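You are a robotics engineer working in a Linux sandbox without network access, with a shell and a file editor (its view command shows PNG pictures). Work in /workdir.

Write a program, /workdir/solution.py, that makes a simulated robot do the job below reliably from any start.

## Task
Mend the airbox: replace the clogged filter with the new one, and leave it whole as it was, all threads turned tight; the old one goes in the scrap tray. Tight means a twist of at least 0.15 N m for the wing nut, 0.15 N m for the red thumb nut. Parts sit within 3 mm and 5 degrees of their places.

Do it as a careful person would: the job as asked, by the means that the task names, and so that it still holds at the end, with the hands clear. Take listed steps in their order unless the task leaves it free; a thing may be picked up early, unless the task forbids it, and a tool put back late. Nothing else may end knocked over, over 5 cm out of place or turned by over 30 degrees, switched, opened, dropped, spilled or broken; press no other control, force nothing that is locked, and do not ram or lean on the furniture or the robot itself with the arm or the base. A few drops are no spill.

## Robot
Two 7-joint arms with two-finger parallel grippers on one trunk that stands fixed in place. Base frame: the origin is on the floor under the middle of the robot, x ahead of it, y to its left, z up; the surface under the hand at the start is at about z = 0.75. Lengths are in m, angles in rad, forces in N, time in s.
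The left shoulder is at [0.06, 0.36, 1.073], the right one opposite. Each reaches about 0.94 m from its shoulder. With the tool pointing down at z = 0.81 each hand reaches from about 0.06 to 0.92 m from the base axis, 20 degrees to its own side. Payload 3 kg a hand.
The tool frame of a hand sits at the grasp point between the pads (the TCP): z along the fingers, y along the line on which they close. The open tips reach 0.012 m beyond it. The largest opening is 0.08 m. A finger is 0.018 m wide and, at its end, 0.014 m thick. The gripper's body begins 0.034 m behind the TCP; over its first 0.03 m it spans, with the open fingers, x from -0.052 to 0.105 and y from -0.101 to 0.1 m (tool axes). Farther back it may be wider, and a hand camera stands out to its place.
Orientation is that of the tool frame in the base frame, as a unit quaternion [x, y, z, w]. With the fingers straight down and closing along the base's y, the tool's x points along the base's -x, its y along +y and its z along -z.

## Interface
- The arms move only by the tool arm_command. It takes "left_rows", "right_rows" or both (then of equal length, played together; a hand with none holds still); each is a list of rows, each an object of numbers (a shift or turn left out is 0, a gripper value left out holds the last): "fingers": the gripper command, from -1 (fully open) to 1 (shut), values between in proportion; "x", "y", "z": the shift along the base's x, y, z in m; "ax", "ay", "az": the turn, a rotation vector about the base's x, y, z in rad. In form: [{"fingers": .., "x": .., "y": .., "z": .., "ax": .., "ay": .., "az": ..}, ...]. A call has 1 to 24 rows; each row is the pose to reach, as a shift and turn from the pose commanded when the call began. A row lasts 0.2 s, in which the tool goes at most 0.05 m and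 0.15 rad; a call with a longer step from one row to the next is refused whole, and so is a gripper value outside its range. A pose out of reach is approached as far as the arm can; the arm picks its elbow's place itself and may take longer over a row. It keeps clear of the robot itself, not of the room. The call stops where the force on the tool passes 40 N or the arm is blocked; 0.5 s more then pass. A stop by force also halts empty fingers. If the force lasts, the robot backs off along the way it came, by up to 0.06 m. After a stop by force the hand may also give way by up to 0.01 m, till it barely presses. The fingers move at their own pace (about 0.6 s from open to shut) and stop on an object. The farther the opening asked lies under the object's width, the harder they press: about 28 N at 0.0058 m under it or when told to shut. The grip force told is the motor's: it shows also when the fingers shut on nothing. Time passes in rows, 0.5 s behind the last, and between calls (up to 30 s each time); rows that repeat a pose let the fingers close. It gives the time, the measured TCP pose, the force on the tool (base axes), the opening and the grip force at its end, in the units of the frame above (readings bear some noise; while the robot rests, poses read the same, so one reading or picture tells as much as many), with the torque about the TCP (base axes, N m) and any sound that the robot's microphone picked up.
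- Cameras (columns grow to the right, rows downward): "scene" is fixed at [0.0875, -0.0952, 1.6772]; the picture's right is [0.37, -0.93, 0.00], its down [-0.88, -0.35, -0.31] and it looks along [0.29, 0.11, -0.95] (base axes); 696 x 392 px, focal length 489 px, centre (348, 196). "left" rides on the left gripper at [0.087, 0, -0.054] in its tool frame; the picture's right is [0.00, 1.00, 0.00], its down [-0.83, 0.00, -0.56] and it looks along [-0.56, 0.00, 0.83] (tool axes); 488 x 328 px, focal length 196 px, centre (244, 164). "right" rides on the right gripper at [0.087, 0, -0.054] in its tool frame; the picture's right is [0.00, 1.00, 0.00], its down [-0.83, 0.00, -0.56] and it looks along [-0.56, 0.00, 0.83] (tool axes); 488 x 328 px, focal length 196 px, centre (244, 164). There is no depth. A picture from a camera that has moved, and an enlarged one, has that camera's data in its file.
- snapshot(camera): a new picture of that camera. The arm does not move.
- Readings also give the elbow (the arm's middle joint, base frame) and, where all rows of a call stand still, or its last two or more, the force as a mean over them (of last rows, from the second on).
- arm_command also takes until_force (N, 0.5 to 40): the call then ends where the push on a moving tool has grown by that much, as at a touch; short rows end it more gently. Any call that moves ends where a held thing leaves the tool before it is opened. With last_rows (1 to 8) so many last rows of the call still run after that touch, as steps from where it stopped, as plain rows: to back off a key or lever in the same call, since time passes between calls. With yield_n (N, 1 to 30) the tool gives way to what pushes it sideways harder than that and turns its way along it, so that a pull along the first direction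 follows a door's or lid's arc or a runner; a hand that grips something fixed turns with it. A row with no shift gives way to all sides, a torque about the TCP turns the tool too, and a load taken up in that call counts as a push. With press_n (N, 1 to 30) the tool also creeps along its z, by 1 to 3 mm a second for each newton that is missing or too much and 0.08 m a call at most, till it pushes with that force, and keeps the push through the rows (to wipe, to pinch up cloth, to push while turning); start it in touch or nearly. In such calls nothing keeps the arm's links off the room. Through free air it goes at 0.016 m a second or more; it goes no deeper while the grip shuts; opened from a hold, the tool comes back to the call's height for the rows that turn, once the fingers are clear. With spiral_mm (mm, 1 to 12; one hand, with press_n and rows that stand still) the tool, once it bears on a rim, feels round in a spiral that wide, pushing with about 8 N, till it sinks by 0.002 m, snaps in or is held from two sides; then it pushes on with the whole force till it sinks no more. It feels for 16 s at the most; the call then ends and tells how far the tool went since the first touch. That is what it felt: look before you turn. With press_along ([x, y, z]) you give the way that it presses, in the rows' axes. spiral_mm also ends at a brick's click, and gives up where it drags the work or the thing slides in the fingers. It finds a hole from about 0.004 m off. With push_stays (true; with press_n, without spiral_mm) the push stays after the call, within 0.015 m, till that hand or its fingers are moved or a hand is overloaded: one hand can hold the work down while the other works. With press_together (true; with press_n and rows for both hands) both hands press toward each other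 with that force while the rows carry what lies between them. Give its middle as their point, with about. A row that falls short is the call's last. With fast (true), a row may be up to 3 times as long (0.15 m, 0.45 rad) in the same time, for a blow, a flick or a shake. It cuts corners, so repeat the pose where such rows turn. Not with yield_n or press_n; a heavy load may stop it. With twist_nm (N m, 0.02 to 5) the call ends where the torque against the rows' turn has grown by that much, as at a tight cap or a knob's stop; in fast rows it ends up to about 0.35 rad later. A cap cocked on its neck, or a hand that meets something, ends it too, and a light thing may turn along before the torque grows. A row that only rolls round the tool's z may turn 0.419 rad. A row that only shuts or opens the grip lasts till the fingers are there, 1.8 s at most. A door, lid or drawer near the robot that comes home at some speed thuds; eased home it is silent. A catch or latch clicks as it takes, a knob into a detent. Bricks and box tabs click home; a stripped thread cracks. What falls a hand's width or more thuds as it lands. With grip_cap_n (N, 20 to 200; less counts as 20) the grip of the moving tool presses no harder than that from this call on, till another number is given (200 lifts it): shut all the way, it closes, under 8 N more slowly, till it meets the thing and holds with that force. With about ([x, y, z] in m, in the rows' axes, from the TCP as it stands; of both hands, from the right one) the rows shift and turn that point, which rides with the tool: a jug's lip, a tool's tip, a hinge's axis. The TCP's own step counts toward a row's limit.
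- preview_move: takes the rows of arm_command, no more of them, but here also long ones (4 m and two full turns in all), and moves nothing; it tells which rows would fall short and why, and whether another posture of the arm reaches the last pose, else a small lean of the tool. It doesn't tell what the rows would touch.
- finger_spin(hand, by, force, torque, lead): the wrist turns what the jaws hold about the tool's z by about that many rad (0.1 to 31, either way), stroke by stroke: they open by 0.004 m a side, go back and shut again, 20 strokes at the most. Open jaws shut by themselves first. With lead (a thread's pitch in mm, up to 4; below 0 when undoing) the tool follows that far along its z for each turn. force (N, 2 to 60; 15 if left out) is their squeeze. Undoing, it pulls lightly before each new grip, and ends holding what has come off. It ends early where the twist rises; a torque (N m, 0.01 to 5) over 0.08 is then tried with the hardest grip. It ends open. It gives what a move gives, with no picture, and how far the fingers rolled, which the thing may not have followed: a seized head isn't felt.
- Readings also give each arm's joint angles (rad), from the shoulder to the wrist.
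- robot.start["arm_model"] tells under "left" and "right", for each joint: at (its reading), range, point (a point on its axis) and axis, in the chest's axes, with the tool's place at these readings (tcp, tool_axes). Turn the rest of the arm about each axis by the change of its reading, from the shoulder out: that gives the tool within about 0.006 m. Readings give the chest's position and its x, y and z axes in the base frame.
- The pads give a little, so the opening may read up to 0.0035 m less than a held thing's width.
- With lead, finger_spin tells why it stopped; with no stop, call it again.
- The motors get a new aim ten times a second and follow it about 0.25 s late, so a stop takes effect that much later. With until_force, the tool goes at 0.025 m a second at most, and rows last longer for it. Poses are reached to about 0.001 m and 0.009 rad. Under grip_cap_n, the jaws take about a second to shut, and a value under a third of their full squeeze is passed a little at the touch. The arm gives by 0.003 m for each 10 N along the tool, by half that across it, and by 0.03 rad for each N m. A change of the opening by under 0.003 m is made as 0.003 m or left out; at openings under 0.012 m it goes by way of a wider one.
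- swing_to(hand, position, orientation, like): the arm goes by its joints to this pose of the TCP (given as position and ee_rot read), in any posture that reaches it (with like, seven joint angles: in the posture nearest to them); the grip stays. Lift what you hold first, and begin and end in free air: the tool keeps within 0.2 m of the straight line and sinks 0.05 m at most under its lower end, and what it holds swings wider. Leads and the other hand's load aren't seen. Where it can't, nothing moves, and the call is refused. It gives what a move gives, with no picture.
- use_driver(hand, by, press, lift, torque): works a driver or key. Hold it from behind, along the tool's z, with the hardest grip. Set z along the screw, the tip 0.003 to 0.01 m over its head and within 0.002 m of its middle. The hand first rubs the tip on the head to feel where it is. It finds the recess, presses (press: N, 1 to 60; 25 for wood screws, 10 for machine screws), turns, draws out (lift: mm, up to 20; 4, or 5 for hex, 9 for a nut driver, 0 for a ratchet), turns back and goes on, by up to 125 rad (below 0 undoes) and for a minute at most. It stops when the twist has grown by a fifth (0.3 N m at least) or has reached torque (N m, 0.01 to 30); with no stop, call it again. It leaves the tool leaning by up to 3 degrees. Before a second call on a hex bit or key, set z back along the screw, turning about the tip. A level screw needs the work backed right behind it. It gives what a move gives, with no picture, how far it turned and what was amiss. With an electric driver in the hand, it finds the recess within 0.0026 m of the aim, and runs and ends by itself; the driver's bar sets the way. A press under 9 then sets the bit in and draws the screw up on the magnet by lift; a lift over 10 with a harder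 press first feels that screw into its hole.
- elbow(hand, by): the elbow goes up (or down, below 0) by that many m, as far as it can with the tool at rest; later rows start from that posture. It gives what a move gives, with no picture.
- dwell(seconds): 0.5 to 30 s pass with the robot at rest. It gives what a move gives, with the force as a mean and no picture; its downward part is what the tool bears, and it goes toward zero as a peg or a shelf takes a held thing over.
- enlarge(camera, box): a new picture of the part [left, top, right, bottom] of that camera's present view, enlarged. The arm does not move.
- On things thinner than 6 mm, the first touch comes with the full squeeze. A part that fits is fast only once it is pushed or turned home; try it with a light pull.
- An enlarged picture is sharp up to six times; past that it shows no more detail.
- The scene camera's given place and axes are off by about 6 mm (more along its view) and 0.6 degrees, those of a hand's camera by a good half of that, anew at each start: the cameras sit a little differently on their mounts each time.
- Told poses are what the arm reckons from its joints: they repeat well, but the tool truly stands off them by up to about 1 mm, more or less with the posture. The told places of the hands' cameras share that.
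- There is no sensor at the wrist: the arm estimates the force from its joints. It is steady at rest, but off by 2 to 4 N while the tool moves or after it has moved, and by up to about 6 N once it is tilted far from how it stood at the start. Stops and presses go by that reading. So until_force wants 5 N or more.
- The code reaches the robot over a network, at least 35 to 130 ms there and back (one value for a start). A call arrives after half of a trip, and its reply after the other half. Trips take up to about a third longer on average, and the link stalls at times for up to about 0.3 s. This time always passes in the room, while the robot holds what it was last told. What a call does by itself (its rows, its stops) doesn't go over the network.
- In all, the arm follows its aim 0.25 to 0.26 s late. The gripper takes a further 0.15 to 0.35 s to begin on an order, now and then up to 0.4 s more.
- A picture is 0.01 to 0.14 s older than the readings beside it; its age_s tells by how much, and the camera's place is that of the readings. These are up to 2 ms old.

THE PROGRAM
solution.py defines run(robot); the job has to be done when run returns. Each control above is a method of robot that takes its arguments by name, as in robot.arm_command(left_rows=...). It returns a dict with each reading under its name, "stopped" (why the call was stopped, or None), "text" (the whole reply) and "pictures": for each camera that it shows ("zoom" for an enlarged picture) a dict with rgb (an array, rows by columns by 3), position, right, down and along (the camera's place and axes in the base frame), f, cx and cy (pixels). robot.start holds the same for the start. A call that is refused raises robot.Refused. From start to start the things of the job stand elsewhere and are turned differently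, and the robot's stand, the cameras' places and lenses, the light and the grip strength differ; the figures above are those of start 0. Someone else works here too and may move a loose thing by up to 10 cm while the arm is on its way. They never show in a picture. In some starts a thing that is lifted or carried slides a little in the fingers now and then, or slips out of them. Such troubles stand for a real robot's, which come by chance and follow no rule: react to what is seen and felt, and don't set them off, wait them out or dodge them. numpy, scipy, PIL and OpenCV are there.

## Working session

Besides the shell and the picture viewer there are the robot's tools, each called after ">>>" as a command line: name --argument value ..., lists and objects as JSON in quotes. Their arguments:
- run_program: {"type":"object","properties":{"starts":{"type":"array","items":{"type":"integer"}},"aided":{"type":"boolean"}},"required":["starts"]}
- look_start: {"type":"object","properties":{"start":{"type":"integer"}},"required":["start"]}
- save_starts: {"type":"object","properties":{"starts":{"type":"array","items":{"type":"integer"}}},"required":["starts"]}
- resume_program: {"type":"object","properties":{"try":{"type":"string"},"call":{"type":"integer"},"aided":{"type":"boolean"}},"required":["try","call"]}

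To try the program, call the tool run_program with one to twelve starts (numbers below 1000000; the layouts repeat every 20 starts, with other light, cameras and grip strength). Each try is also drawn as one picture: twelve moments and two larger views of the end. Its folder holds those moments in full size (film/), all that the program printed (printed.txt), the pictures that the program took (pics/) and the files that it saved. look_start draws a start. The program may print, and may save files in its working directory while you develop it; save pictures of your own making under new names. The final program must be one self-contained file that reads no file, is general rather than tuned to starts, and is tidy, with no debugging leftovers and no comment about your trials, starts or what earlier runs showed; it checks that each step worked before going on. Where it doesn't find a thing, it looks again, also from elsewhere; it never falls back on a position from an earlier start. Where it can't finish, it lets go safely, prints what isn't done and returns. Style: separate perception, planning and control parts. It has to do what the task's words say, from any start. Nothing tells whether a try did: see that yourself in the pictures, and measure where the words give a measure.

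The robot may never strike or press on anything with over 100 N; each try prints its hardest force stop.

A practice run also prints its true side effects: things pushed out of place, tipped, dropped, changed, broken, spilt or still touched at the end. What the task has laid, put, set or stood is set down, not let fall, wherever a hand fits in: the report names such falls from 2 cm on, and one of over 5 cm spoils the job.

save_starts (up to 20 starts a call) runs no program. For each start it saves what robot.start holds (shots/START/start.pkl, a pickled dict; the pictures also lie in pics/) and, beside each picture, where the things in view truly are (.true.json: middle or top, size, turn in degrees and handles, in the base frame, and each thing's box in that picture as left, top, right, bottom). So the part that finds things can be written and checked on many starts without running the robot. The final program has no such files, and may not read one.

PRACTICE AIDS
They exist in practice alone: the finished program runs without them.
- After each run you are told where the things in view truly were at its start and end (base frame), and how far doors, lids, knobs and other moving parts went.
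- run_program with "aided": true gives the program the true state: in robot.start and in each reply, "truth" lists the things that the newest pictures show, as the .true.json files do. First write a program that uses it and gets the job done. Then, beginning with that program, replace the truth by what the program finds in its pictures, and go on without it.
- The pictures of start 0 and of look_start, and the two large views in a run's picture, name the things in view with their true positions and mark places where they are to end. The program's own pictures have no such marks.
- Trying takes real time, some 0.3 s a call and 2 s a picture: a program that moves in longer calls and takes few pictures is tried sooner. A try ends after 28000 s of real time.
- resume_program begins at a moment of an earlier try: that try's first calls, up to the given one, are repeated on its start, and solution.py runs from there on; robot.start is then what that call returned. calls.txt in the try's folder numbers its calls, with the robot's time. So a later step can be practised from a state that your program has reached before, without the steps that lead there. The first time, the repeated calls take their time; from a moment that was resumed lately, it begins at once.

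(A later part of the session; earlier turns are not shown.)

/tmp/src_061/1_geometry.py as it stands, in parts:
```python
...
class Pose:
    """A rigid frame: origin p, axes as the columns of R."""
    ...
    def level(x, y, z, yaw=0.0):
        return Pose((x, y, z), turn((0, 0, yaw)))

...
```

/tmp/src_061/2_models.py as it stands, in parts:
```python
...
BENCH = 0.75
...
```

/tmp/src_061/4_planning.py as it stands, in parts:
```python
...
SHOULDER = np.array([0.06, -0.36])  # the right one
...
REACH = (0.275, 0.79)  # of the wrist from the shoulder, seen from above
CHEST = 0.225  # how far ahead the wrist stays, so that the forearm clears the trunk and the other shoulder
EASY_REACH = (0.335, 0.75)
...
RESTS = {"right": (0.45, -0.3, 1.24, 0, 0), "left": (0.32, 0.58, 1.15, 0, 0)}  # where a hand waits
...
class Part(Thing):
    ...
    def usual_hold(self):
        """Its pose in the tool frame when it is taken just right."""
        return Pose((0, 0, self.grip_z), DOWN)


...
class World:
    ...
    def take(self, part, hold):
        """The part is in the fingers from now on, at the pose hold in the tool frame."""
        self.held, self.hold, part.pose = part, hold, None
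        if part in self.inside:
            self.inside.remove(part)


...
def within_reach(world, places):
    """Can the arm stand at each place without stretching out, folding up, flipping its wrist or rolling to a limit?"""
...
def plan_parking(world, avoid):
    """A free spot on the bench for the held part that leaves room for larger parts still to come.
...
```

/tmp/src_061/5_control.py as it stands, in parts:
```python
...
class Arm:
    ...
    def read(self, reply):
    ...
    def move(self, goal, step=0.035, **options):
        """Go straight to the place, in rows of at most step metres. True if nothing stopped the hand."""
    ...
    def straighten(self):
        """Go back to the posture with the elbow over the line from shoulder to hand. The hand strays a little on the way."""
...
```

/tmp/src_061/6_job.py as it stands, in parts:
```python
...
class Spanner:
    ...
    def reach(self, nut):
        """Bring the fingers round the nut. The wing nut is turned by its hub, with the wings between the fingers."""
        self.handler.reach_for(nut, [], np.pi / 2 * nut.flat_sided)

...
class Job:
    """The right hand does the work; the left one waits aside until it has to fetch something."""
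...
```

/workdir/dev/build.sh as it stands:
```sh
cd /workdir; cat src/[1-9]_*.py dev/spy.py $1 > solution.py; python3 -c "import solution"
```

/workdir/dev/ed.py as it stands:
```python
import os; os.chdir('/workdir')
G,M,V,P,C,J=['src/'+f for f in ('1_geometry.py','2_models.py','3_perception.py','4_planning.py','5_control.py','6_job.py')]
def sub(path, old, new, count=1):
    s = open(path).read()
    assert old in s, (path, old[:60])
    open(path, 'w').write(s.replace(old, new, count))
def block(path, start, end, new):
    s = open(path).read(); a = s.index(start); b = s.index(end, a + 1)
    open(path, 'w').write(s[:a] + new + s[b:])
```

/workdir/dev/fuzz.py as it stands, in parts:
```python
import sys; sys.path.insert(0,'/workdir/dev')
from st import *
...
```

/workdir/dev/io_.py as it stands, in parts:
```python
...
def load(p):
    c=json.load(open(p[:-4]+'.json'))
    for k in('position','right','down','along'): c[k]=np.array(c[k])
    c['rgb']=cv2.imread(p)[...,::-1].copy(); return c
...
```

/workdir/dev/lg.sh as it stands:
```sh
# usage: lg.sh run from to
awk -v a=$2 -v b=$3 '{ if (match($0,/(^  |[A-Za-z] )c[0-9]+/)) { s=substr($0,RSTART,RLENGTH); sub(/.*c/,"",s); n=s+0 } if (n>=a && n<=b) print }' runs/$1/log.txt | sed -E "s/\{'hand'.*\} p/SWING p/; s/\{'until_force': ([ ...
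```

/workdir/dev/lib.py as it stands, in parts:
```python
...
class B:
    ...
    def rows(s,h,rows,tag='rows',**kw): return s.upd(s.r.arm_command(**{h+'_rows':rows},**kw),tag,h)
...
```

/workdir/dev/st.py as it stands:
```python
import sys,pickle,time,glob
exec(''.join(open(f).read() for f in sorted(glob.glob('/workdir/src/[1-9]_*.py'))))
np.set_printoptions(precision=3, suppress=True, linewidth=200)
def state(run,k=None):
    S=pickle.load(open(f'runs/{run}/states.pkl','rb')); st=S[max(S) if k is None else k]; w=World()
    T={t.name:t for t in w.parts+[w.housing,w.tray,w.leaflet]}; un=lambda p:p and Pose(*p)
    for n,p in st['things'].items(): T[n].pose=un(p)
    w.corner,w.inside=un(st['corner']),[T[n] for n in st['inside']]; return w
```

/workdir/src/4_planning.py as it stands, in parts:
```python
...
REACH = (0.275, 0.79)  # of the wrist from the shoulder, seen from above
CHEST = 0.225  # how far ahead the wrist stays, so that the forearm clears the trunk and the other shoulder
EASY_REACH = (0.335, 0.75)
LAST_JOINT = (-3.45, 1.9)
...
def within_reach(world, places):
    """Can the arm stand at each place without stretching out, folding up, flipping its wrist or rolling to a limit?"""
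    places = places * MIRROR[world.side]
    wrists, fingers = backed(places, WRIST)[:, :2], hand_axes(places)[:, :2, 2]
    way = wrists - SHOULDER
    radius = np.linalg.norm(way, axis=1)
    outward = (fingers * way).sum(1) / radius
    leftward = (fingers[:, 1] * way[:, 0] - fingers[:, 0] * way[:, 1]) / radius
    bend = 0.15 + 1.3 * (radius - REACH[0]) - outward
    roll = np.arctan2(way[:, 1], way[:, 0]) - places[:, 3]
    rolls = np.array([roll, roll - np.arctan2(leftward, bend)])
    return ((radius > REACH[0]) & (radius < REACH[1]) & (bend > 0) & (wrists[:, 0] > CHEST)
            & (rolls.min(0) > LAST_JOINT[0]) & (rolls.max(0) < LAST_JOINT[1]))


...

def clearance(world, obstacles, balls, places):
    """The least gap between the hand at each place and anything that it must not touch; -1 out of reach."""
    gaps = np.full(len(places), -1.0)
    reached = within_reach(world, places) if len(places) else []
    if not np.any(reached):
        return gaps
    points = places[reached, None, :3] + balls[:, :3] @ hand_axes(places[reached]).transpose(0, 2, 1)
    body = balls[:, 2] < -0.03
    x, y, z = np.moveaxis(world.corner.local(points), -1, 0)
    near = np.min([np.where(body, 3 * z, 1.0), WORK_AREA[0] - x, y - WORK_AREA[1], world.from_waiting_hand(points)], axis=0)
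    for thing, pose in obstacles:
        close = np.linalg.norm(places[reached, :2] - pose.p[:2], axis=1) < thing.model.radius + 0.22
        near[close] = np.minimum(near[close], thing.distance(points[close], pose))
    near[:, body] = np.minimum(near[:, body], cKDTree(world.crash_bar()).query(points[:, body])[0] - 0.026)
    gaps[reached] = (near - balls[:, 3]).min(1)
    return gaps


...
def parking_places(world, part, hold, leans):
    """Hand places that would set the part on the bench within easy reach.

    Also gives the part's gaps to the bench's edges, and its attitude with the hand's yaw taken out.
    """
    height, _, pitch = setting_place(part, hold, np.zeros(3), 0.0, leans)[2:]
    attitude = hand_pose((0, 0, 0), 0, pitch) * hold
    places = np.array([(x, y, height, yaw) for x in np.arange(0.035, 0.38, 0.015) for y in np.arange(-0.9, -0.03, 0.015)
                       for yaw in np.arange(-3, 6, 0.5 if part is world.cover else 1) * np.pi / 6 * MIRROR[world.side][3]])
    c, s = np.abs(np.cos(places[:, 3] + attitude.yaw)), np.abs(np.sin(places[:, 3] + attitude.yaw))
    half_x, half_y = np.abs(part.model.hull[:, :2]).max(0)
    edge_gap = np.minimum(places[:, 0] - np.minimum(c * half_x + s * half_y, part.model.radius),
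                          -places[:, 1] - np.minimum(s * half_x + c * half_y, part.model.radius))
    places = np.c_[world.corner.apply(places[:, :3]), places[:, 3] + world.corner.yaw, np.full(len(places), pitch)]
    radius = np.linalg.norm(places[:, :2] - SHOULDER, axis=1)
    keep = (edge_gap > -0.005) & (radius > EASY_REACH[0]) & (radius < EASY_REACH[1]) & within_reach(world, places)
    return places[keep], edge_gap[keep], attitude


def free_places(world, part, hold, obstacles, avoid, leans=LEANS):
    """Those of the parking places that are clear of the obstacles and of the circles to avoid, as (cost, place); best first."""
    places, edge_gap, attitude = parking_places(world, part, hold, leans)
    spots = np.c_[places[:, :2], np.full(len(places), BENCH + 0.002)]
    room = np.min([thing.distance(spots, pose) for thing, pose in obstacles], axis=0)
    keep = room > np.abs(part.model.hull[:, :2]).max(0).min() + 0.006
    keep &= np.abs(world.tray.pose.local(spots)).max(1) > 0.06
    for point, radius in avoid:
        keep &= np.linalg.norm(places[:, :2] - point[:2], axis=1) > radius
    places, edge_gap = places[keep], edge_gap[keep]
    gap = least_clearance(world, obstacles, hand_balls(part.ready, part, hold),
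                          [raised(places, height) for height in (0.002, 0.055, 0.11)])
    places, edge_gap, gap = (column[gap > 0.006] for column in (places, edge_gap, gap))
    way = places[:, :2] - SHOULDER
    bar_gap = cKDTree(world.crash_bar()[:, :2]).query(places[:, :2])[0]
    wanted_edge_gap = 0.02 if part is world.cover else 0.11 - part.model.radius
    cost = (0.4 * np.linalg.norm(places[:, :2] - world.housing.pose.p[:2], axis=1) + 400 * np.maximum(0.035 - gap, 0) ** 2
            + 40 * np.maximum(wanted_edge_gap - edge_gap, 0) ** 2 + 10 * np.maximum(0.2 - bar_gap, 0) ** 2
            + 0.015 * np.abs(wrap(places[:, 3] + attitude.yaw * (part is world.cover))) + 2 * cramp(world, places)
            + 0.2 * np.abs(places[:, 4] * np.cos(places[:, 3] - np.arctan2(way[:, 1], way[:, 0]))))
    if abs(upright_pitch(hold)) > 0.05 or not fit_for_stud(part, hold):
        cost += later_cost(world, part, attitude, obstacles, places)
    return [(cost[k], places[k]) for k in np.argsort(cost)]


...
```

```bash
cd /workdir; python3 dev/sum.py 062 | cut -c1-420; sh dev/lg.sh 062_start143 255 300 170 | grep -v '^ *[\^~]*$' | head -70
```

```text
start139 pullc50=4.00 
    INJ SLIP:wnc363 H:wnc365 cl17 exc382(0.84 e1 t124/121) HARDc400 H:wnc402 cl21 exc431(0.81 e1 t121/121) HARDc445 H:wnc447 cl20 exc475(0.79 e0 t122/121) HARDc485 H:wnc487 cl21 exc513(0.81 e1 t90/90) lowhold:wnc539=0.37 lowhold:wnc539=0.38 exc556(0.83 e1 t91/90) exc613(0.74 e1 t0/0) wn=0.30 rt=0.34 SLIP:ltc887 H:ltc889 cl4 exc910(0.70 e1 t83/83) exc949(0.79 e1 t2/0) SLIP:ltc963 H:ltc965 cl3 exc984(0.79 e1 t1/0) lt=0
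start140 SLIP:epc252 H:epc254 cl1 cl1 exc276(0.77 e0 t0/0) wn=0.34 
    INJ SLIP:cc511 H:cc513 cl1 exc542(0.70 e0 t0/0) rt=0.25 miss:ltc702 felt=-0.6 lt=0.26 | step 12
start141 
    INJ SLIP:ltc145 H:ltc147 cl1 exc166(0.74 e0 t62/62) 
    INJ SLIP:cc181 H:cc183 cl1 cl1 cl1 exc204(0.65 e1 t21/21) 
    INJ SLIP:cc226 H:cc228 cl1 cl1 cl1 exc250(0.62 e0 t20/20) exc292(0.62 e1 t0/0) STALE:nfc385 low:nfc412=0.04 H:nfc412 cl2 exc436(0.92 e1 t0/0) wn=0.28 
    INJ SLIP:cc646 H:cc648 cl1 exc667(0.21 e120 t40/35) cl1 exc684(0.39 e124 t10/35) cl1 exc697(0.72 e1 t35/35) exc745(0.68 e1 t0/0) B rt=0.12 B rt=0.24 exc1001(0.73 e1 t82/83) exc1062(0.78 e0 t0/0) lt=0.32 | step 12
start142 S 
    INJ SLIP:rtc85 H:rtc87 cl1 exc105(0.78 e1 t2/0) 
    INJ SLIP:rtc117 H:rtc119 cl1 exc136(0.39 e29 t63/180) cl2 exc145(0.68 e2 t179/180) 
    INJ SLIP:cc219 H:cc221 cl1 cl1 exc244(0.68 e1 t0/0) 
    INJ SLIP:epc431 H:epc433 cl1 exc453(0.85 e1 t0/0) wn=0.27 exc664(0.71 e1 t81/83) exc709(0.78 e0 t0/0) B rt=0.23 STALE:ltc830 low:ltc831=0.38 H:ltc831 cl1 exc850(0.78 e1 t1/0) B lt=0.23 | step 12
start143 S STALE:rtc253 | step 5
start144 
    INJ SLIP:wnc235 H:wnc237 cl2 exc253(0.68 e0 t2/0) exc295(0.81 e0 t3/0) wn=0.28 rt=0.28 lt=0.28 | step 12
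start145 
    INJ SLIP:epc356 H:epc358 cl1 exc378(0.74 e1 t1/0) exc424(0.74 e1 t0/0) 
    INJ SLIP:epc442 H:epc444 cl1 exc464(0.74 e1 t1/0) 
    INJ SLIP:epc477 H:epc479 cl1 exc499(0.74 e1 t1/0) wn=0.33 
    INJ SLIP:rtc682 H:rtc684 cl0 cl0 cl3 exc706(0.09 e559 t58/0) cl0 cl0 cl1 cl0 cl0 cl0 cl1 cl0 | step 11
start146 S wn=0.30 rt=0.26 lt=0.26 | step 12
start147 
    INJ SLIP:wnc352 H:wnc354 cl2 exc379(0.81 e1 t0/0) 
    INJ SLIP:wnc399 H:wnc401 cl0 cl15 exc418(0.49 e63 t90/0) exc418(0.49 e78 t91/0) exc425(0.84 e1 t1/0) 
    INJ SLIP:wnc446 H:wnc448 cl2 exc466(0.49 e33 t98/121) exc466(0.54 e50 t7/121) exc473(0.14) cl3 exc481(0.27 e58 t8/121) cl3 exc488(0.40 e71 t93/121) cl1 exc499(0.17 e58 t9/121) cl1 exc513(0.10) cl1 exc528(0.52 e3 t176/121) exc528(0.54 e5 t176/121) STALE:hc619 MOVED:af619 MOVED:af643 H:wnc653 STALE:wnc659 cl2 exc673(0.28 e69 t0/90) cl10 exc681(0.28 e68 t5/90) cl22 exc689(0.00 e5 t0/90) cl1 cl3 exc707(0.52 e12 t90/9
start148 pullc109=4.60 pullc199=6.10 wn=0.30 
    INJ SLIP:rtc556 H:rtc558 cl3 exc579(0.78 e0 t0/0) rt=0.27 B lt=0.20 | step 12
start149 pullc110=3.60 STALE:nfc289 low:nfc289=0.01 H:nfc289 cl2 exc313(0.87 e1 t1/0) 
    INJ SLIP:epc359 H:epc361 cl1 cl1 exc383(0.78 e0 t1/0) miss:wnc428 felt=-1.2 wn=0.30 miss:rtc580 felt=-0.2 rt=0.32 
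    INJ SLIP:ltc681 H:ltc683 cl0 cl2 exc703(0.54 e10 t54/0) exc703(0.50 e10 t80/0) cl1 exc715(0.67 e1 t83/83) exc780(0.79 e1 t0/0) lt=0.26 | step 12
start151 
    INJ SLIP:rtc78 H:rtc80 cl5 exc98(0.75 e1 t2/0) SLIP:cc172 H:cc174 cl1 cl1 exc195(0.66 e1 t0/0) STALE:ltc291 
    INJ SLIP:epc302 H:epc304 cl1 exc324(0.83 e0 t0/0) wn=0.31 
    INJ SLIP:cc571 H:cc573 cl1 cl1 cl1 exc594(0.60 e1 t26/26) exc630(0.70 e1 t0/0) STALE:ltc673 rt=0.32 low:ltc774=0.04 H:ltc774 cl3 exc792(0.78 e1 t1/0) 
    INJ SLIP:ltc810 H:ltc812 cl1 exc836(0.77 e1 t1/0) lt=0.26 | step 12
  c255 t477 n1  p[0.3559,0.0459,0.8743] y0.02 F[-1.5,1.2,0.1] w0.046 g0.1 q0.2,0.1  
grip c255 end plate [0.357,0.046,0.829,0.021,0.0]
  c256 t479 n5 uf8 p[0.3568,0.0459,0.8507] y0.02 F[-0.4,0.1,-0.4] w0.046 g0.1 q0.3,0.1  
  c257 t481 n6 uf8 p[0.3566,0.046,0.8294] y0.02 F[1.3,-0.4,0.3] w0.046 g0.0 q0.3,0.1  
  c258 t482 n1  p[0.3566,0.046,0.8294] y0.02 F[1.1,-0.4,0.5] w0.025 g44.1 q0.3,0.1  
  c259 t483 n4  p[0.3567,0.0458,0.869] y0.02 F[0.7,0.3,-2.0] w0.025 g44.3 q0.2,0.1  
  c260 t484 n1  p[0.3567,0.0458,0.8814] y0.02 F[-0.6,-0.3,-2.0] w0.025 g44.5 q0.2,0.1  
  c261 t488 n10  p[0.253,0.3259,0.8812] y0.00 F[-0.4,0.1,-1.3] w0.025 g44.2 q0.9,0.9  
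  c262 t489 n0 SWING p[0.2532,0.3257,0.8814] y0.00 F[-0.3,-0.1,-1.3] w0.025 g44.2 q0.9,0.9  
  c263 t490 n3  p[0.2538,0.3262,0.8118] y0.00 F[-0.6,-0.3,-0.4] w0.025 g44.5 q1.0,0.8  
  c264 t491 n0 SWING p[0.2537,0.3263,0.8122] y0.00 F[0.2,-0.5,-0.5] w0.025 g43.8 q0.9,0.5  
hold c266 end plate at[0.2536,0.3259,0.7947] yaw0.2 err[ 0.65 -0.13  0.16] tyaw0.0 tilt0 0.7142 p[-0.01 -0.45 17.54] r[ 0.   -0.11  0.  ]
  c267 t493 n1  p[0.2538,0.326,0.8027] y0.00 F[-0.6,0.1,0.4] w0.025 g44.0 q0.9,0.5  
  c268 t494 n0 SWING p[0.2537,0.3261,0.8025] y0.00 F[-0.5,0.9,-0.5] w0.025 g44.4 q0.9,0.4  
  c269 t495 n7 uf7 p[0.2537,0.3259,0.7921] y0.00 F[-1.1,0.8,0.3] w0.025 g44.2 q0.9,0.4  
  c270 t496 n1  p[0.2537,0.3257,0.8016] y-0.01 F[-0.5,1.6,-0.8] w0.025 g44.0 q0.9,0.4  
  c271 t497 n6 uf7 p[0.254,0.3263,0.7931] y-0.01 F[0.2,0.4,-0.3] w0.025 g44.3 q0.9,0.4  
down c271 end plate 0.0253 [0.254,0.326,0.793,-0.006,-0.0] 0.0072
  c272 t499 n4  p[0.2543,0.326,0.8379] y-0.00 F[-2.1,0.3,-1.6] w0.025 g44.1 q0.9,0.6  
TROUBLE c272 Traceback (most recent call last):
  File "solution.py",line 2609,in run
    to_do[0][1]()
  File "solution.py",line 2548,in take_off
    self.handler.set_aside(part)
  File "solution.py",line 2341,in set_aside
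    self.carry(part,partial(self.park,avoid),partial(lies_aside,self.world,part,avoid))
  File "solution.py",line 2330,in carry
    if deliver():
  File "solution.py",line 2070,in park
    raise Failure(f"there is no room to put the {part.name} down")
<run_path>.Failure: there is no room to put the end plate down
  c273 t500 n1  p[0.2542,0.3261,0.8378] y0.01 F[-2.2,0.6,-1.3] w0.025 g43.5 q0.9,0.6  
  c274 t501 n0 SWING p[0.2541,0.326,0.8377] y0.01 F[-2.1,0.6,-1.4] w0.025 g44.0 q0.9,0.6  
  c275 t501 n1  p[0.2528,0.3257,0.8127] y0.01 F[-0.2,1.1,-1.2] w0.025 g43.9 q1.0,0.6  
  c276 t503 n0 SWING p[0.2536,0.3259,0.8127] y0.01 F[1.2,0.7,-1.4] w0.025 g43.8 q0.9,0.4  
hold c278 end plate at[0.2536,0.3257,0.7951] yaw0.3 err[ 0.58 -0.25 -0.39] tyaw0.0 tilt0 0.7128 p[-0.01 -0.15 17.59] r[ 0.   -0.11 -0.  ]
  c279 t504 n1  p[0.2536,0.3262,0.8026] y0.01 F[-0.2,1.0,-0.6] w0.025 g43.8 q0.9,0.4  
  c280 t505 n0 SWING p[0.2538,0.3261,0.8028] y0.01 F[-0.2,1.1,-0.6] w0.025 g44.7 q0.9,0.4  
  c281 t506 n7 uf7 p[0.2536,0.3259,0.7919] y0.01 F[0.9,1.0,-0.4] w0.025 g43.9 q0.9,0.4  
  c282 t507 n1  p[0.2537,0.3254,0.8015] y0.01 F[0.9,0.7,-3.1] w0.025 g43.4 q0.9,0.4  
  c283 t508 n6 uf7 p[0.2537,0.3256,0.7918] y0.01 F[-1.1,1.0,-0.3] w0.025 g43.6 q0.9,0.4  
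down c283 end plate 0.0242 [0.254,0.326,0.792,0.006,0.0] 0.0000
  c284 t509 n4  p[0.2539,0.3256,0.8139] y0.01 F[-0.3,1.5,-0.9] w0.025 g43.8 q0.9,0.4  
  c285 t511 n13 uf7 p[0.2544,0.3252,0.7932] y0.01 F[-0.8,1.5,1.5] w0.025 g44.1 q0.9,0.4  
  c286 t512 n1  p[0.2543,0.3252,0.7933] y0.01 F[-0.6,1.3,2.1] w0.0441 g0.0 q0.9,0.4  
  c287 t514 n4  p[0.2535,0.3253,0.8381] y0.01 F[-0.4,-0.6,-0.8] w0.0441 g0.1 q0.9,0.6  
  c288 t516 n7  p[0.253,0.3248,1.0389] y0.01 F[0.3,0.6,-1.6] w0.0441 g0.1 q0.8,1.0  
  c289 t518 n0 SWING p[0.253,0.325,1.0385] y0.01 F[-0.1,1.0,-0.6] w0.0441 g0.2 q0.6,0.3  
  c290 t520 n7  p[0.255,0.3252,1.2024] y0.01 F[1.0,1.3,-0.8] w0.0441 g0.1 q0.7,0.3  
  c291 t520 n2  p[0.2547,0.3251,1.2024] y0.01 F[0.7,1.3,-0.8] w0.0441 g0.2 q0.7,0.3  
  c292 t521 n2  p[0.2547,0.3252,1.2024] y0.01 F[0.7,1.3,-0.7] w0.0441 g0.0 q0.7,0.3  
  c293 t522 n1 uf15 p[0.2545,0.3252,1.2027] y0.01 F[0.0,1.1,0.4] w0.0441 g0.0 q0.6,0.3  
```

```bash
cd /workdir && grep -E '^  c(261|269|271|281|285|290|291) ' runs/062_start143/log.txt | cut -c1-260; grep -n "STALE\|down c\|grip c" runs/062_start143/log.txt | cut -c1-140; python3 - <<'EOF'
import pickle,numpy as np
s=pickle.load(open('/workdir/shots/0/start.pkl','rb'))
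for j in s['arm_model']['right']['joints'] if 'joints' in s['arm_model']['right'] else s['arm_model']['right']: print(j)
EOF
```

```text
  c261 t488 n10  p[0.253, 0.3259, 0.8812] y0.00 F[-0.4, 0.1, -1.3] Mz0.01 w0.025 g44.2 q0.9,0.9  
  c269 t495 n7 {'until_force': 7} p[0.2537, 0.3259, 0.7921] y0.00 F[-1.1, 0.8, 0.3] Mz0.0 w0.025 g44.2 q0.9,0.4  
  c271 t497 n6 {'until_force': 7} p[0.254, 0.3263, 0.7931] y-0.01 F[0.2, 0.4, -0.3] Mz-0.14 w0.025 g44.3 q0.9,0.4  
  c281 t506 n7 {'until_force': 7} p[0.2536, 0.3259, 0.7919] y0.01 F[0.9, 1.0, -0.4] Mz-0.06 w0.025 g43.9 q0.9,0.4  
  c285 t511 n13 {'until_force': 7} p[0.2544, 0.3252, 0.7932] y0.01 F[-0.8, 1.5, 1.5] Mz-0.05 w0.025 g44.1 q0.9,0.4  
  c290 t520 n7  p[0.255, 0.3252, 1.2024] y0.01 F[1.0, 1.3, -0.8] Mz0.02 w0.0441 g0.1 q0.7,0.3  
  c291 t520 n2  p[0.2547, 0.3251, 1.2024] y0.01 F[0.7, 1.3, -0.8] Mz-0.03 w0.0441 g0.2 q0.7,0.3  
22:grip c32 right thumb nut [0.352, -0.034, 0.84, -0.04, 0.0]
66:grip c78 right thumb nut [0.352, -0.034, 0.846, -0.036, 0.0]
78:down c90 right thumb nut -0.0008 [0.238, 0.222, 0.766, -0.526, -0.0] 0.0070
86:grip c98 left thumb nut [0.358, 0.126, 0.84, -0.036, 0.0]
123:grip c138 left thumb nut [0.358, 0.126, 0.846, -0.031, 0.0]
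136:down c151 left thumb nut -0.0005 [0.554, -0.185, 0.766, 0.522, -0.0] 0.0049
145:grip c160 cover [0.356, 0.046, 0.84, -0.03, 0.0]
159:down c174 cover -0.0003 [0.404, -0.303, 0.77, 1.31, 0.0] 0.0048
169:grip c184 wing nut [0.356, 0.046, 0.842, 1.54, 0.0]
212:grip c231 wing nut [0.356, 0.046, 0.848, 1.725, 0.0]
226:down c245 wing nut 0.0008 [0.254, 0.251, 0.767, 1.049, -0.0] 0.0039
234:STALE c253 right thumb nut [0.24 0.22] -> [0.298, 0.196, 0.759] 113.0 0
237:grip c255 end plate [0.357, 0.046, 0.829, 0.021, 0.0]
253:down c271 end plate 0.0253 [0.254, 0.326, 0.793, -0.006, -0.0] 0.0072
282:down c283 end plate 0.0242 [0.254, 0.326, 0.792, 0.006, 0.0] 0.0000
at
range
point
axis
slides
tcp
tool_axes
```

View /workdir/runs/062_start143/film/11_522s.png

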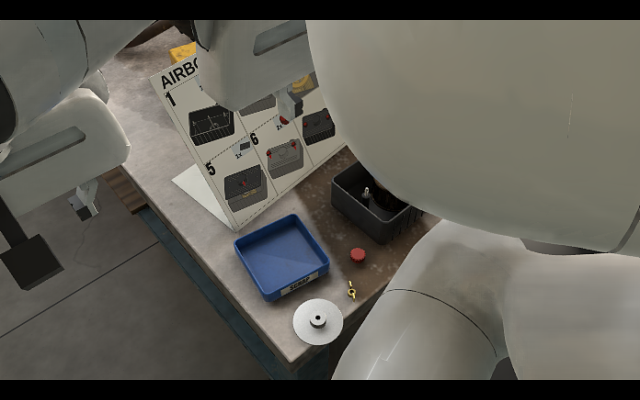

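```bash
cd /workdir && cat > /tmp/probe.py <<'EOF'
def _run(robot):
    job = Job(robot); left = job.handler.helper.arm; arm = job.handler.arm
    left.move(np.r_[left.aim.p[:2], RESTS["left"][2], left.aim_yaw, 0]); left.move(RESTS["left"])
    arm.move((0.36, -0.08, 1.02, 0, 0)); arm.straighten(); f = open('probe.txt', 'w')
    for z in (0.765, 1.0):
      for y in np.arange(-0.1, 0.43, 0.04):
        for x in np.arange(0.2, 0.36, 0.025):
            o = arm.aim.p; pts = list(np.linspace(o, (x, y, 0.92), 9)[1:]) + list(np.linspace((x, y, 0.92), (x, y, z), 9)[1:])
            r = robot.preview_move(right_rows=[dict(zip('xyz', (p - o).tolist())) for p in pts])
            print(round(x, 3), round(y, 3), z, r['text'].replace('\n', ' | '), file=f, flush=True)
EOF
sed -n '80,120p' dev/spy.py; sh dev/build.sh /tmp/probe.py
```

```text
View.__init__ = _view_init
_ji = Job.__init__
def _job_init(self, robot):
    global JOB
    JOB = self; _ji(self, robot); self.arm, self.camera = self.handler.arm, self.handler.eyes.camera
Job.__init__ = _job_init
_run = run
def run(robot):
    global SPY
    SPY = Spy(robot); t0 = time.process_time()
    try: _run(SPY)
    except Exception:
        SPY.log(traceback.format_exc()); print(traceback.format_exc()[-300:])
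    pickle.dump(REC, open('views.pkl', 'wb')); print(f'cpu {time.process_time() - t0:.0f}')
```

>>> run_program --starts '[143]' --aided true

```text
start 143: the program ran to its end; ended at 19 s after 200 calls; force stops 0; side effects: none; picture: runs/063_start143/film.png
truly, at the start (base frame, m): air filter housing middle [0.369, 0.045, 0.795], turned -92.0 degrees; housing cover middle [0.355, 0.045, 0.836], turned -92.0 degrees; red thumb nut middle [0.358, 0.125, 0.833], turned -92.0 degrees; red thumb nut middle [0.352, -0.034, 0.833], turned -92.0 degrees; scrap tray top [0.381, 0.297, 0.754], turned -100.0 degrees; airbox leaflet middle [0.6, 0.126, 0.883], turned -83.0 degrees; scrap tray middle [0.381, 0.297, 0.765], turned -100.0 degrees
truly, at the end (base frame, m): air filter housing middle [0.369, 0.045, 0.795], turned -92.0 degrees; new filter middle [0.424, -0.173, 0.779], turned 11.0 degrees; housing cover middle [0.355, 0.045, 0.836], turned -92.0 degrees; red thumb nut middle [0.358, 0.125, 0.833], turned -92.0 degrees; red thumb nut middle [0.352, -0.034, 0.833], turned -92.0 degrees; scrap tray top [0.381, 0.297, 0.754], turned -100.0 degrees; airbox leaflet middle [0.6, 0.126, 0.883], turned -83.0 degrees
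cpu 0
```

```bash
cd /workdir && python3 - <<'EOF'
import re,collections
L=open('runs/063_start143/probe.txt').read().splitlines()
C=collections.Counter(re.sub(r'[-\d.]+','#',' '.join(l.split()[3:])) for l in L)
for k,v in C.most_common(8): print(v,k[:500]); 
print([l[:420] for l in L if l.startswith('0.25 0.34 0.765')])
for z in ('0.765','1.0'):
    print(z); rows=collections.defaultdict(list)
    for l in L:
        x,y,zz,*t=l.split(); t=' '.join(t)
        if zz==z: rows[y].append('.' if C.most_common(1)[0][0]==re.sub(r'[-\d.]+','#',t) else 'X')
    for y,r in rows.items(): print(f'{y:6}',' '.join(r))
EOF
```

```text
160 every row is in reach
5 right hand would fall short: row #, #, #, #, #, #, #, #, # (row #: the arm would meet the other arm; short by # m and # rad; no clear posture reaches the last pose from here; it does with the tool turned by [#, #, #] rad about the base axes)
5 right hand would fall short: row #, #, #, #, #, #, #, #, #, # (row #: the arm would meet the other arm; short by # m and # rad; no clear posture reaches the last pose from here)
4 right hand would fall short: row #, #, #, # (row #: the arm would meet the other arm; short by # m and # rad; no clear posture reaches the last pose from here; it does with the tool turned by [#, #, #] rad about the base axes)
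4 right hand would fall short: row #, #, #, #, #, #, #, #, # (row #: the arm is stretched; short by # m and # rad; no clear posture reaches the last pose from here; it does with the tool turned by [#, #, #] rad about the base axes)
3 right hand would fall short: row #, #, #, #, #, #, #, #, #, # (row #: the arm would meet the other arm; short by # m and # rad; no clear posture reaches the last pose from here; it does with the tool turned by [#, #, #] rad about the base axes)
2 right hand would fall short: row #, #, #, #, #, #, #, # (row #: the arm would meet the other arm; short by # m and # rad; no clear posture reaches the last pose from here; it does with the tool turned by [#, #, #] rad about the base axes)
2 right hand would fall short: row #, #, #, #, #, #, #, #, # (row #: the arm would meet the other arm; short by # m and # rad; no clear posture reaches the last pose from here)
['0.25 0.34 0.765 right hand would fall short: row 8, 15, 16 (row 8: the arm would meet the other arm; short by 0.017 m and 0.0 rad; no clear posture reaches the last pose from here; it does with the tool turned by [0.0, 0.262, 0.0] rad about the base axes)']
0.765
-0.1   . . . . . . .
-0.06  . . . . . . .
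-0.02  . . . . . . .
0.02   . . . . . . .
0.06   . . . . . . .
0.1    . . . . . . .
0.14   . . . . . . .
0.18   . . . . . . .
0.22   . . . . . . .
0.26   X . . . . . .
0.3    X X X . . . .
0.34   X X X . . . .
0.38   X X X . . . .
0.42   X X X X X X X
1.0
-0.1   . . . . . . .
-0.06  . . . . . . .
-0.02  . . . . . . .
0.02   . . . . . . .
0.06   . . . . . . .
0.1    . . . . . . .
0.14   . . . . . . .
0.18   . . . . . . .
0.22   X X . . . . .
0.26   X X . . . . .
0.3    X X . . . . .
0.34   X X X . . . .
0.38   X X X . . . .
0.42   X X X X X X X
```

```bash
cd /workdir && cat > /tmp/e5.py <<'EOF'
import sys; sys.path.insert(0,'/workdir/dev')
from ed import *
sub(P, "CHEST = 0.225  # how far ahead the wrist stays, so that the forearm clears the trunk and the other shoulder\n",
 "CHEST = 0.225  # how far the wrist stays ahead of the trunk's middle, and from the other shoulder\n")
sub(P, '''    return ((radius > REACH[0]) & (radius < REACH[1]) & (bend > 0) & (wrists[:, 0] > CHEST)
''', '''    from_body = np.minimum(wrists[:, 0], np.linalg.norm(wrists - SHOULDER * (1, -1), axis=1))
    return ((radius > REACH[0]) & (radius < REACH[1]) & (bend > 0) & (from_body > CHEST)
''')
EOF
python3 /tmp/e5.py; cat > dev/parks.py <<'EOF'
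import sys; sys.path.insert(0,'/workdir/dev')
from st import *
L={}
for f in sorted(glob.glob('runs/0[3-9]*_start*/states.pkl')):
    S=pickle.load(open(f,'rb')); ks=[k for k in S if len(S[k]['inside'])==6]
    if ks: L.setdefault(int(f.split('start')[1].split('/')[0])%20,[]).append((f.split('/')[1],min(ks)))
want=[int(a) for a in sys.argv[1:]] or sorted(L)
for l in want:
    w=state(*L[l][-1]); out=[]; t=time.time()
    for part in (*w.thumb_nuts,w.cover,w.wing_nut,w.plate):
        w.take(part,part.usual_hold()); s=plan_parking(w,())
        if not s: out.append('NONE'); part.pose=None; continue
        s2=plan_parking(w,[(s[0],0.07)]) if not part.small else True
        part.pose=Pose.level(*s[0],s[1]); w.held=None
        out.append(f"({s[0][0]:.2f},{s[0][1]:.2f},r{np.linalg.norm(s[0][:2]-SHOULDER):.2f}{'' if s[0][2]==BENCH else ' TOP'}){'' if s2 else ' only'}")
    print(l,L[l][-1][0],*out,f'{time.time()-t:.0f}s',flush=True)
EOF
(python3 dev/parks.py 0 1 2 3 4 5 6 7 8 9 > /tmp/f1.txt 2>&1 &) ; python3 dev/parks.py 10 11 12 13 14 15 16 17 18 19 > /tmp/f2.txt 2>&1; sleep 25; cat /tmp/f1.txt /tmp/f2.txt
```

```text
0 062_start140 (0.52,0.07,r0.63) (0.50,-0.31,r0.45) (0.40,-0.43,r0.35) (0.50,-0.23,r0.46) (0.50,0.16,r0.68) 5s
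1 062_start141 (0.52,0.15,r0.69) (0.30,0.21,r0.62) (0.57,-0.27,r0.51) (0.52,0.07,r0.63) (0.40,-0.42,r0.35) 5s
2 062_start142 (0.58,0.07,r0.68) (0.40,-0.30,r0.35) (0.37,-0.48,r0.34) (0.55,0.15,r0.71) (0.60,-0.29,r0.54) 5s
3 062_start143 (0.28,0.31,r0.71) (0.55,-0.18,r0.52) (0.40,-0.30,r0.35) only (0.54,-0.14,r0.53) (0.24,0.22,r0.61) only 3s
4 062_start144 (0.44,-0.25,r0.40) (0.44,0.27,r0.74) (0.50,-0.40,r0.45) (0.43,-0.21,r0.40) (0.67,-0.18,r0.64) 4s
5 062_start145 (0.46,0.27,r0.75) (0.59,-0.36,r0.53) (0.46,-0.40,r0.40) (0.46,-0.25,r0.41) (0.74,-0.22,r0.70) 5s
6 062_start146 (0.51,0.12,r0.65) (0.49,0.06,r0.60) (0.39,-0.44,r0.34) (0.28,0.16,r0.57) (0.54,0.21,r0.74) 3s
7 062_start147 (0.36,0.23,r0.66) (0.36,0.32,r0.74) (0.56,-0.23,r0.51) (0.57,0.19,r0.75) (0.45,-0.35,r0.39) 5s
8 062_start148 (0.44,-0.52,r0.41) (0.53,-0.49,r0.49) (0.41,-0.37,r0.35) (0.57,0.10,r0.69) (0.65,0.10,r0.75) 5s
9 062_start149 (0.51,-0.26,r0.46) (0.51,-0.20,r0.47) (0.52,0.19,r0.71) (0.27,0.22,r0.61) (0.45,-0.22,r0.41) 4s
10 057_start130 (0.50,0.22,r0.73) (0.31,0.33,r0.73) (0.40,-0.35,r0.34) only (0.49,0.13,r0.65) (0.31,0.22,r0.63) 3s
11 062_start151 (0.53,-0.32,r0.47) (0.50,-0.35,r0.44) (0.41,-0.19,r0.39) (0.47,-0.35,r0.41) (0.39,-0.40,r0.34) 5s
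12 057_start132 (0.63,0.12,r0.75) (0.59,0.13,r0.72) (0.63,-0.29,r0.58) (0.39,0.22,r0.67) (0.41,-0.30,r0.35) 5s
13 057_start133 (0.66,-0.31,r0.61) (0.44,-0.55,r0.43) (0.42,-0.40,r0.37) (0.51,-0.54,r0.49) (0.63,0.06,r0.71) 6s
14 057_start134 (0.41,-0.49,r0.37) (0.38,-0.53,r0.36) (0.53,-0.38,r0.47) (0.45,-0.50,r0.42) (0.53,0.11,r0.66) 5s
15 057_start135 (0.62,0.11,r0.73) (0.47,-0.51,r0.44) (0.44,-0.36,r0.38) only (0.46,-0.55,r0.44) (0.68,0.05,r0.75) 5s
16 057_start136 (0.58,-0.30,r0.53) (0.58,0.18,r0.75) (0.42,-0.42,r0.37) (0.34,0.10,r0.54) (0.36,0.21,r0.64) 5s
17 057_start137 (0.53,0.18,r0.72) (0.34,-0.16,r0.34) (0.40,-0.39,r0.34) (0.41,0.26,r0.71) (0.49,0.24,r0.74) 3s
18 057_start138 (0.57,-0.19,r0.54) (0.40,-0.37,r0.34) (0.34,0.25,r0.67) only (0.36,-0.17,r0.35) (0.57,0.14,r0.71) 4s
19 062_start139 (0.63,-0.03,r0.66) (0.45,-0.55,r0.44) (0.57,-0.42,r0.52) (0.39,0.12,r0.59) (0.65,0.08,r0.73) 7s
```

```bash
cd /workdir && cat > /tmp/e6.py <<'EOF'
import sys; sys.path.insert(0,'/workdir/dev')
from ed import *
sub(P, '''    radius = np.linalg.norm(places[:, :2] - SHOULDER, axis=1)
    keep = (edge_gap > -0.005) & (radius > EASY_REACH[0]) & (radius < EASY_REACH[1]) & within_reach(world, places)
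''', '''    keep = (edge_gap > -0.005) & (strain(places) < 0.045) & within_reach(world, places)
''')
sub(P, '''    """Hand places that would set the part on the bench within easy reach.
''', '''    """Hand places that would set the part on the bench, in or near the working hand's easy reach.
''')
sub(P, '''def clearance(world, obstacles, balls, places):''', '''def strain(places):
    """How far each place lies outside the right hand's easy reach."""
    radius = np.linalg.norm(places[:, :2] - SHOULDER, axis=1)
    return np.abs(radius - np.clip(radius, *EASY_REACH))


def clearance(world, obstacles, balls, places):''')
sub(P, '''            + 0.2 * np.abs(places[:, 4] * np.cos(places[:, 3] - np.arctan2(way[:, 1], way[:, 0]))))
''', '''            + 0.2 * np.abs(places[:, 4] * np.cos(places[:, 3] - np.arctan2(way[:, 1], way[:, 0])))
            + np.interp(strain(places), (0, 0.005, 0.045), (0, 0.3, 0.7)))
''')
EOF
python3 /tmp/e6.py; sed -i 's/s2=plan_parking(w,\[(s\[0\],0.07)\]) if not part.small else True/s2=plan_parking(w,[(s[0],0.07)]) if not part.small else True; s3=s2 and (s2 is True or plan_parking(w,[(s[0],0.07),(s2[0],0.07)]))/; s/{'"''"' if s2 else '"' only'"'}/{'"''"' if s3 else '"' two'"' if s2 else '"' only'"'}/' dev/parks.py
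(python3 dev/parks.py 0 1 2 3 4 5 6 7 8 9 > /tmp/f1.txt 2>&1 &) ; python3 dev/parks.py 10 11 12 13 14 15 16 17 18 19 > /tmp/f2.txt 2>&1; sleep 15; cat /tmp/f1.txt /tmp/f2.txt
```

```text
0 062_start140 (0.52,0.07,r0.63) (0.50,-0.31,r0.45) (0.40,-0.43,r0.35) (0.50,-0.23,r0.46) (0.50,0.16,r0.68) 5s
1 062_start141 (0.52,0.15,r0.69) (0.30,0.21,r0.62) (0.57,-0.27,r0.51) (0.52,0.07,r0.63) (0.40,-0.42,r0.35) 6s
2 062_start142 (0.58,0.07,r0.68) (0.40,-0.30,r0.35) (0.37,-0.48,r0.34) (0.55,0.15,r0.71) (0.60,-0.29,r0.54) 6s
3 062_start143 (0.28,0.31,r0.71) (0.55,-0.18,r0.52) (0.40,-0.30,r0.35) (0.54,-0.14,r0.53) (0.24,0.22,r0.61) two 3s
4 062_start144 (0.44,-0.25,r0.40) (0.44,0.27,r0.74) (0.50,-0.40,r0.45) (0.43,-0.21,r0.40) (0.67,-0.18,r0.64) 5s
5 062_start145 (0.46,0.27,r0.75) (0.59,-0.36,r0.53) (0.46,-0.40,r0.40) (0.46,-0.25,r0.41) (0.74,-0.22,r0.70) 5s
6 062_start146 (0.51,0.12,r0.65) (0.49,0.06,r0.60) (0.39,-0.44,r0.34) (0.28,0.16,r0.57) (0.54,0.21,r0.74) 4s
7 062_start147 (0.36,0.23,r0.66) (0.36,0.32,r0.74) (0.56,-0.23,r0.51) (0.57,0.19,r0.75) (0.45,-0.35,r0.39) 6s
8 062_start148 (0.44,-0.52,r0.41) (0.53,-0.49,r0.49) (0.41,-0.37,r0.35) two (0.57,0.10,r0.69) (0.65,0.10,r0.75) 7s
9 062_start149 (0.51,-0.26,r0.46) (0.51,-0.20,r0.47) (0.52,0.19,r0.71) (0.27,0.22,r0.61) (0.45,-0.22,r0.41) 5s
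10 057_start130 (0.50,0.22,r0.73) (0.31,0.33,r0.73) (0.40,-0.35,r0.34) only (0.49,0.13,r0.65) (0.31,0.22,r0.63) 4s
11 062_start151 (0.53,-0.32,r0.47) (0.50,-0.35,r0.44) (0.41,-0.19,r0.39) (0.47,-0.35,r0.41) (0.39,-0.40,r0.34) 6s
12 057_start132 (0.63,0.12,r0.75) (0.59,0.13,r0.72) (0.63,-0.29,r0.58) two (0.39,0.22,r0.67) (0.41,-0.30,r0.35) 6s
13 057_start133 (0.66,-0.31,r0.61) (0.44,-0.55,r0.43) (0.42,-0.40,r0.37) two (0.51,-0.54,r0.49) (0.63,0.06,r0.71) 6s
14 057_start134 (0.41,-0.49,r0.37) (0.38,-0.53,r0.36) (0.53,-0.38,r0.47) (0.45,-0.50,r0.42) (0.53,0.11,r0.66) 6s
15 057_start135 (0.62,0.11,r0.73) (0.47,-0.51,r0.44) (0.44,-0.36,r0.38) only (0.46,-0.55,r0.44) (0.68,0.05,r0.75) 5s
16 057_start136 (0.58,-0.30,r0.53) (0.58,0.18,r0.75) (0.42,-0.42,r0.37) (0.34,0.10,r0.54) (0.36,0.21,r0.64) 5s
17 057_start137 (0.53,0.18,r0.72) (0.34,-0.16,r0.34) (0.40,-0.39,r0.34) (0.41,0.26,r0.71) (0.49,0.26,r0.75) 5s
18 057_start138 (0.57,-0.19,r0.54) (0.40,-0.37,r0.34) (0.34,0.25,r0.67) only (0.36,-0.17,r0.35) (0.57,0.14,r0.71) 5s
19 062_start139 (0.63,-0.03,r0.66) (0.45,-0.55,r0.44) (0.57,-0.42,r0.52) (0.39,0.12,r0.59) (0.65,0.08,r0.73) 7s
```

```bash
cd /workdir && python3 dev/final.py && wc -l solution.py && head -40 solution.py && python3 -c "import ast;ast.parse(open('solution.py').read())" && ls runs | tail -5
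```

```text
unused in no_handicap {'pose'}
unused in any_grips {'world'}
unused in flanks {'eye'}
never used: []
undefined: []
2608 lines; longest 128
2607 solution.py
"""Replaces the clogged filter of an airbox with the new one.

The right hand undoes the two thumb nuts, takes off the cover, the wing nut and the end plate, sets the clogged
filter into the scrap tray, and builds the box up again round the new filter, tightening each nut by feel.
Perception fits edge models of the parts to the hand camera's pictures; planning chooses grips, free spots and
routes among the things seen; control carries them out. The job checks each step by sight and touch.
"""
from contextlib import suppress
from functools import partial
from itertools import islice, product

import cv2
import numpy as np
from scipy.spatial import cKDTree
from scipy.spatial.transform import Rotation

# ----------------------------------------------------------------------------
# Geometry
# ----------------------------------------------------------------------------


def turn(vector):
    """Rotation matrix of a rotation vector."""
    return cv2.Rodrigues(np.asarray(vector, float))[0]


def turn_vector(matrix):
    return Rotation.from_matrix(matrix).as_rotvec()


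def wrap(angle, period=2 * np.pi):
    return (angle + period / 2) % period - period / 2


class Pose:
    """A rigid frame: origin p, axes as the columns of R."""

    def __init__(self, p=(0, 0, 0), R=None):
        self.p = np.array(p, float)
        self.R = np.eye(3) if R is None else np.array(R, float)
062_start147
062_start148
062_start149
062_start151
063_start143
```

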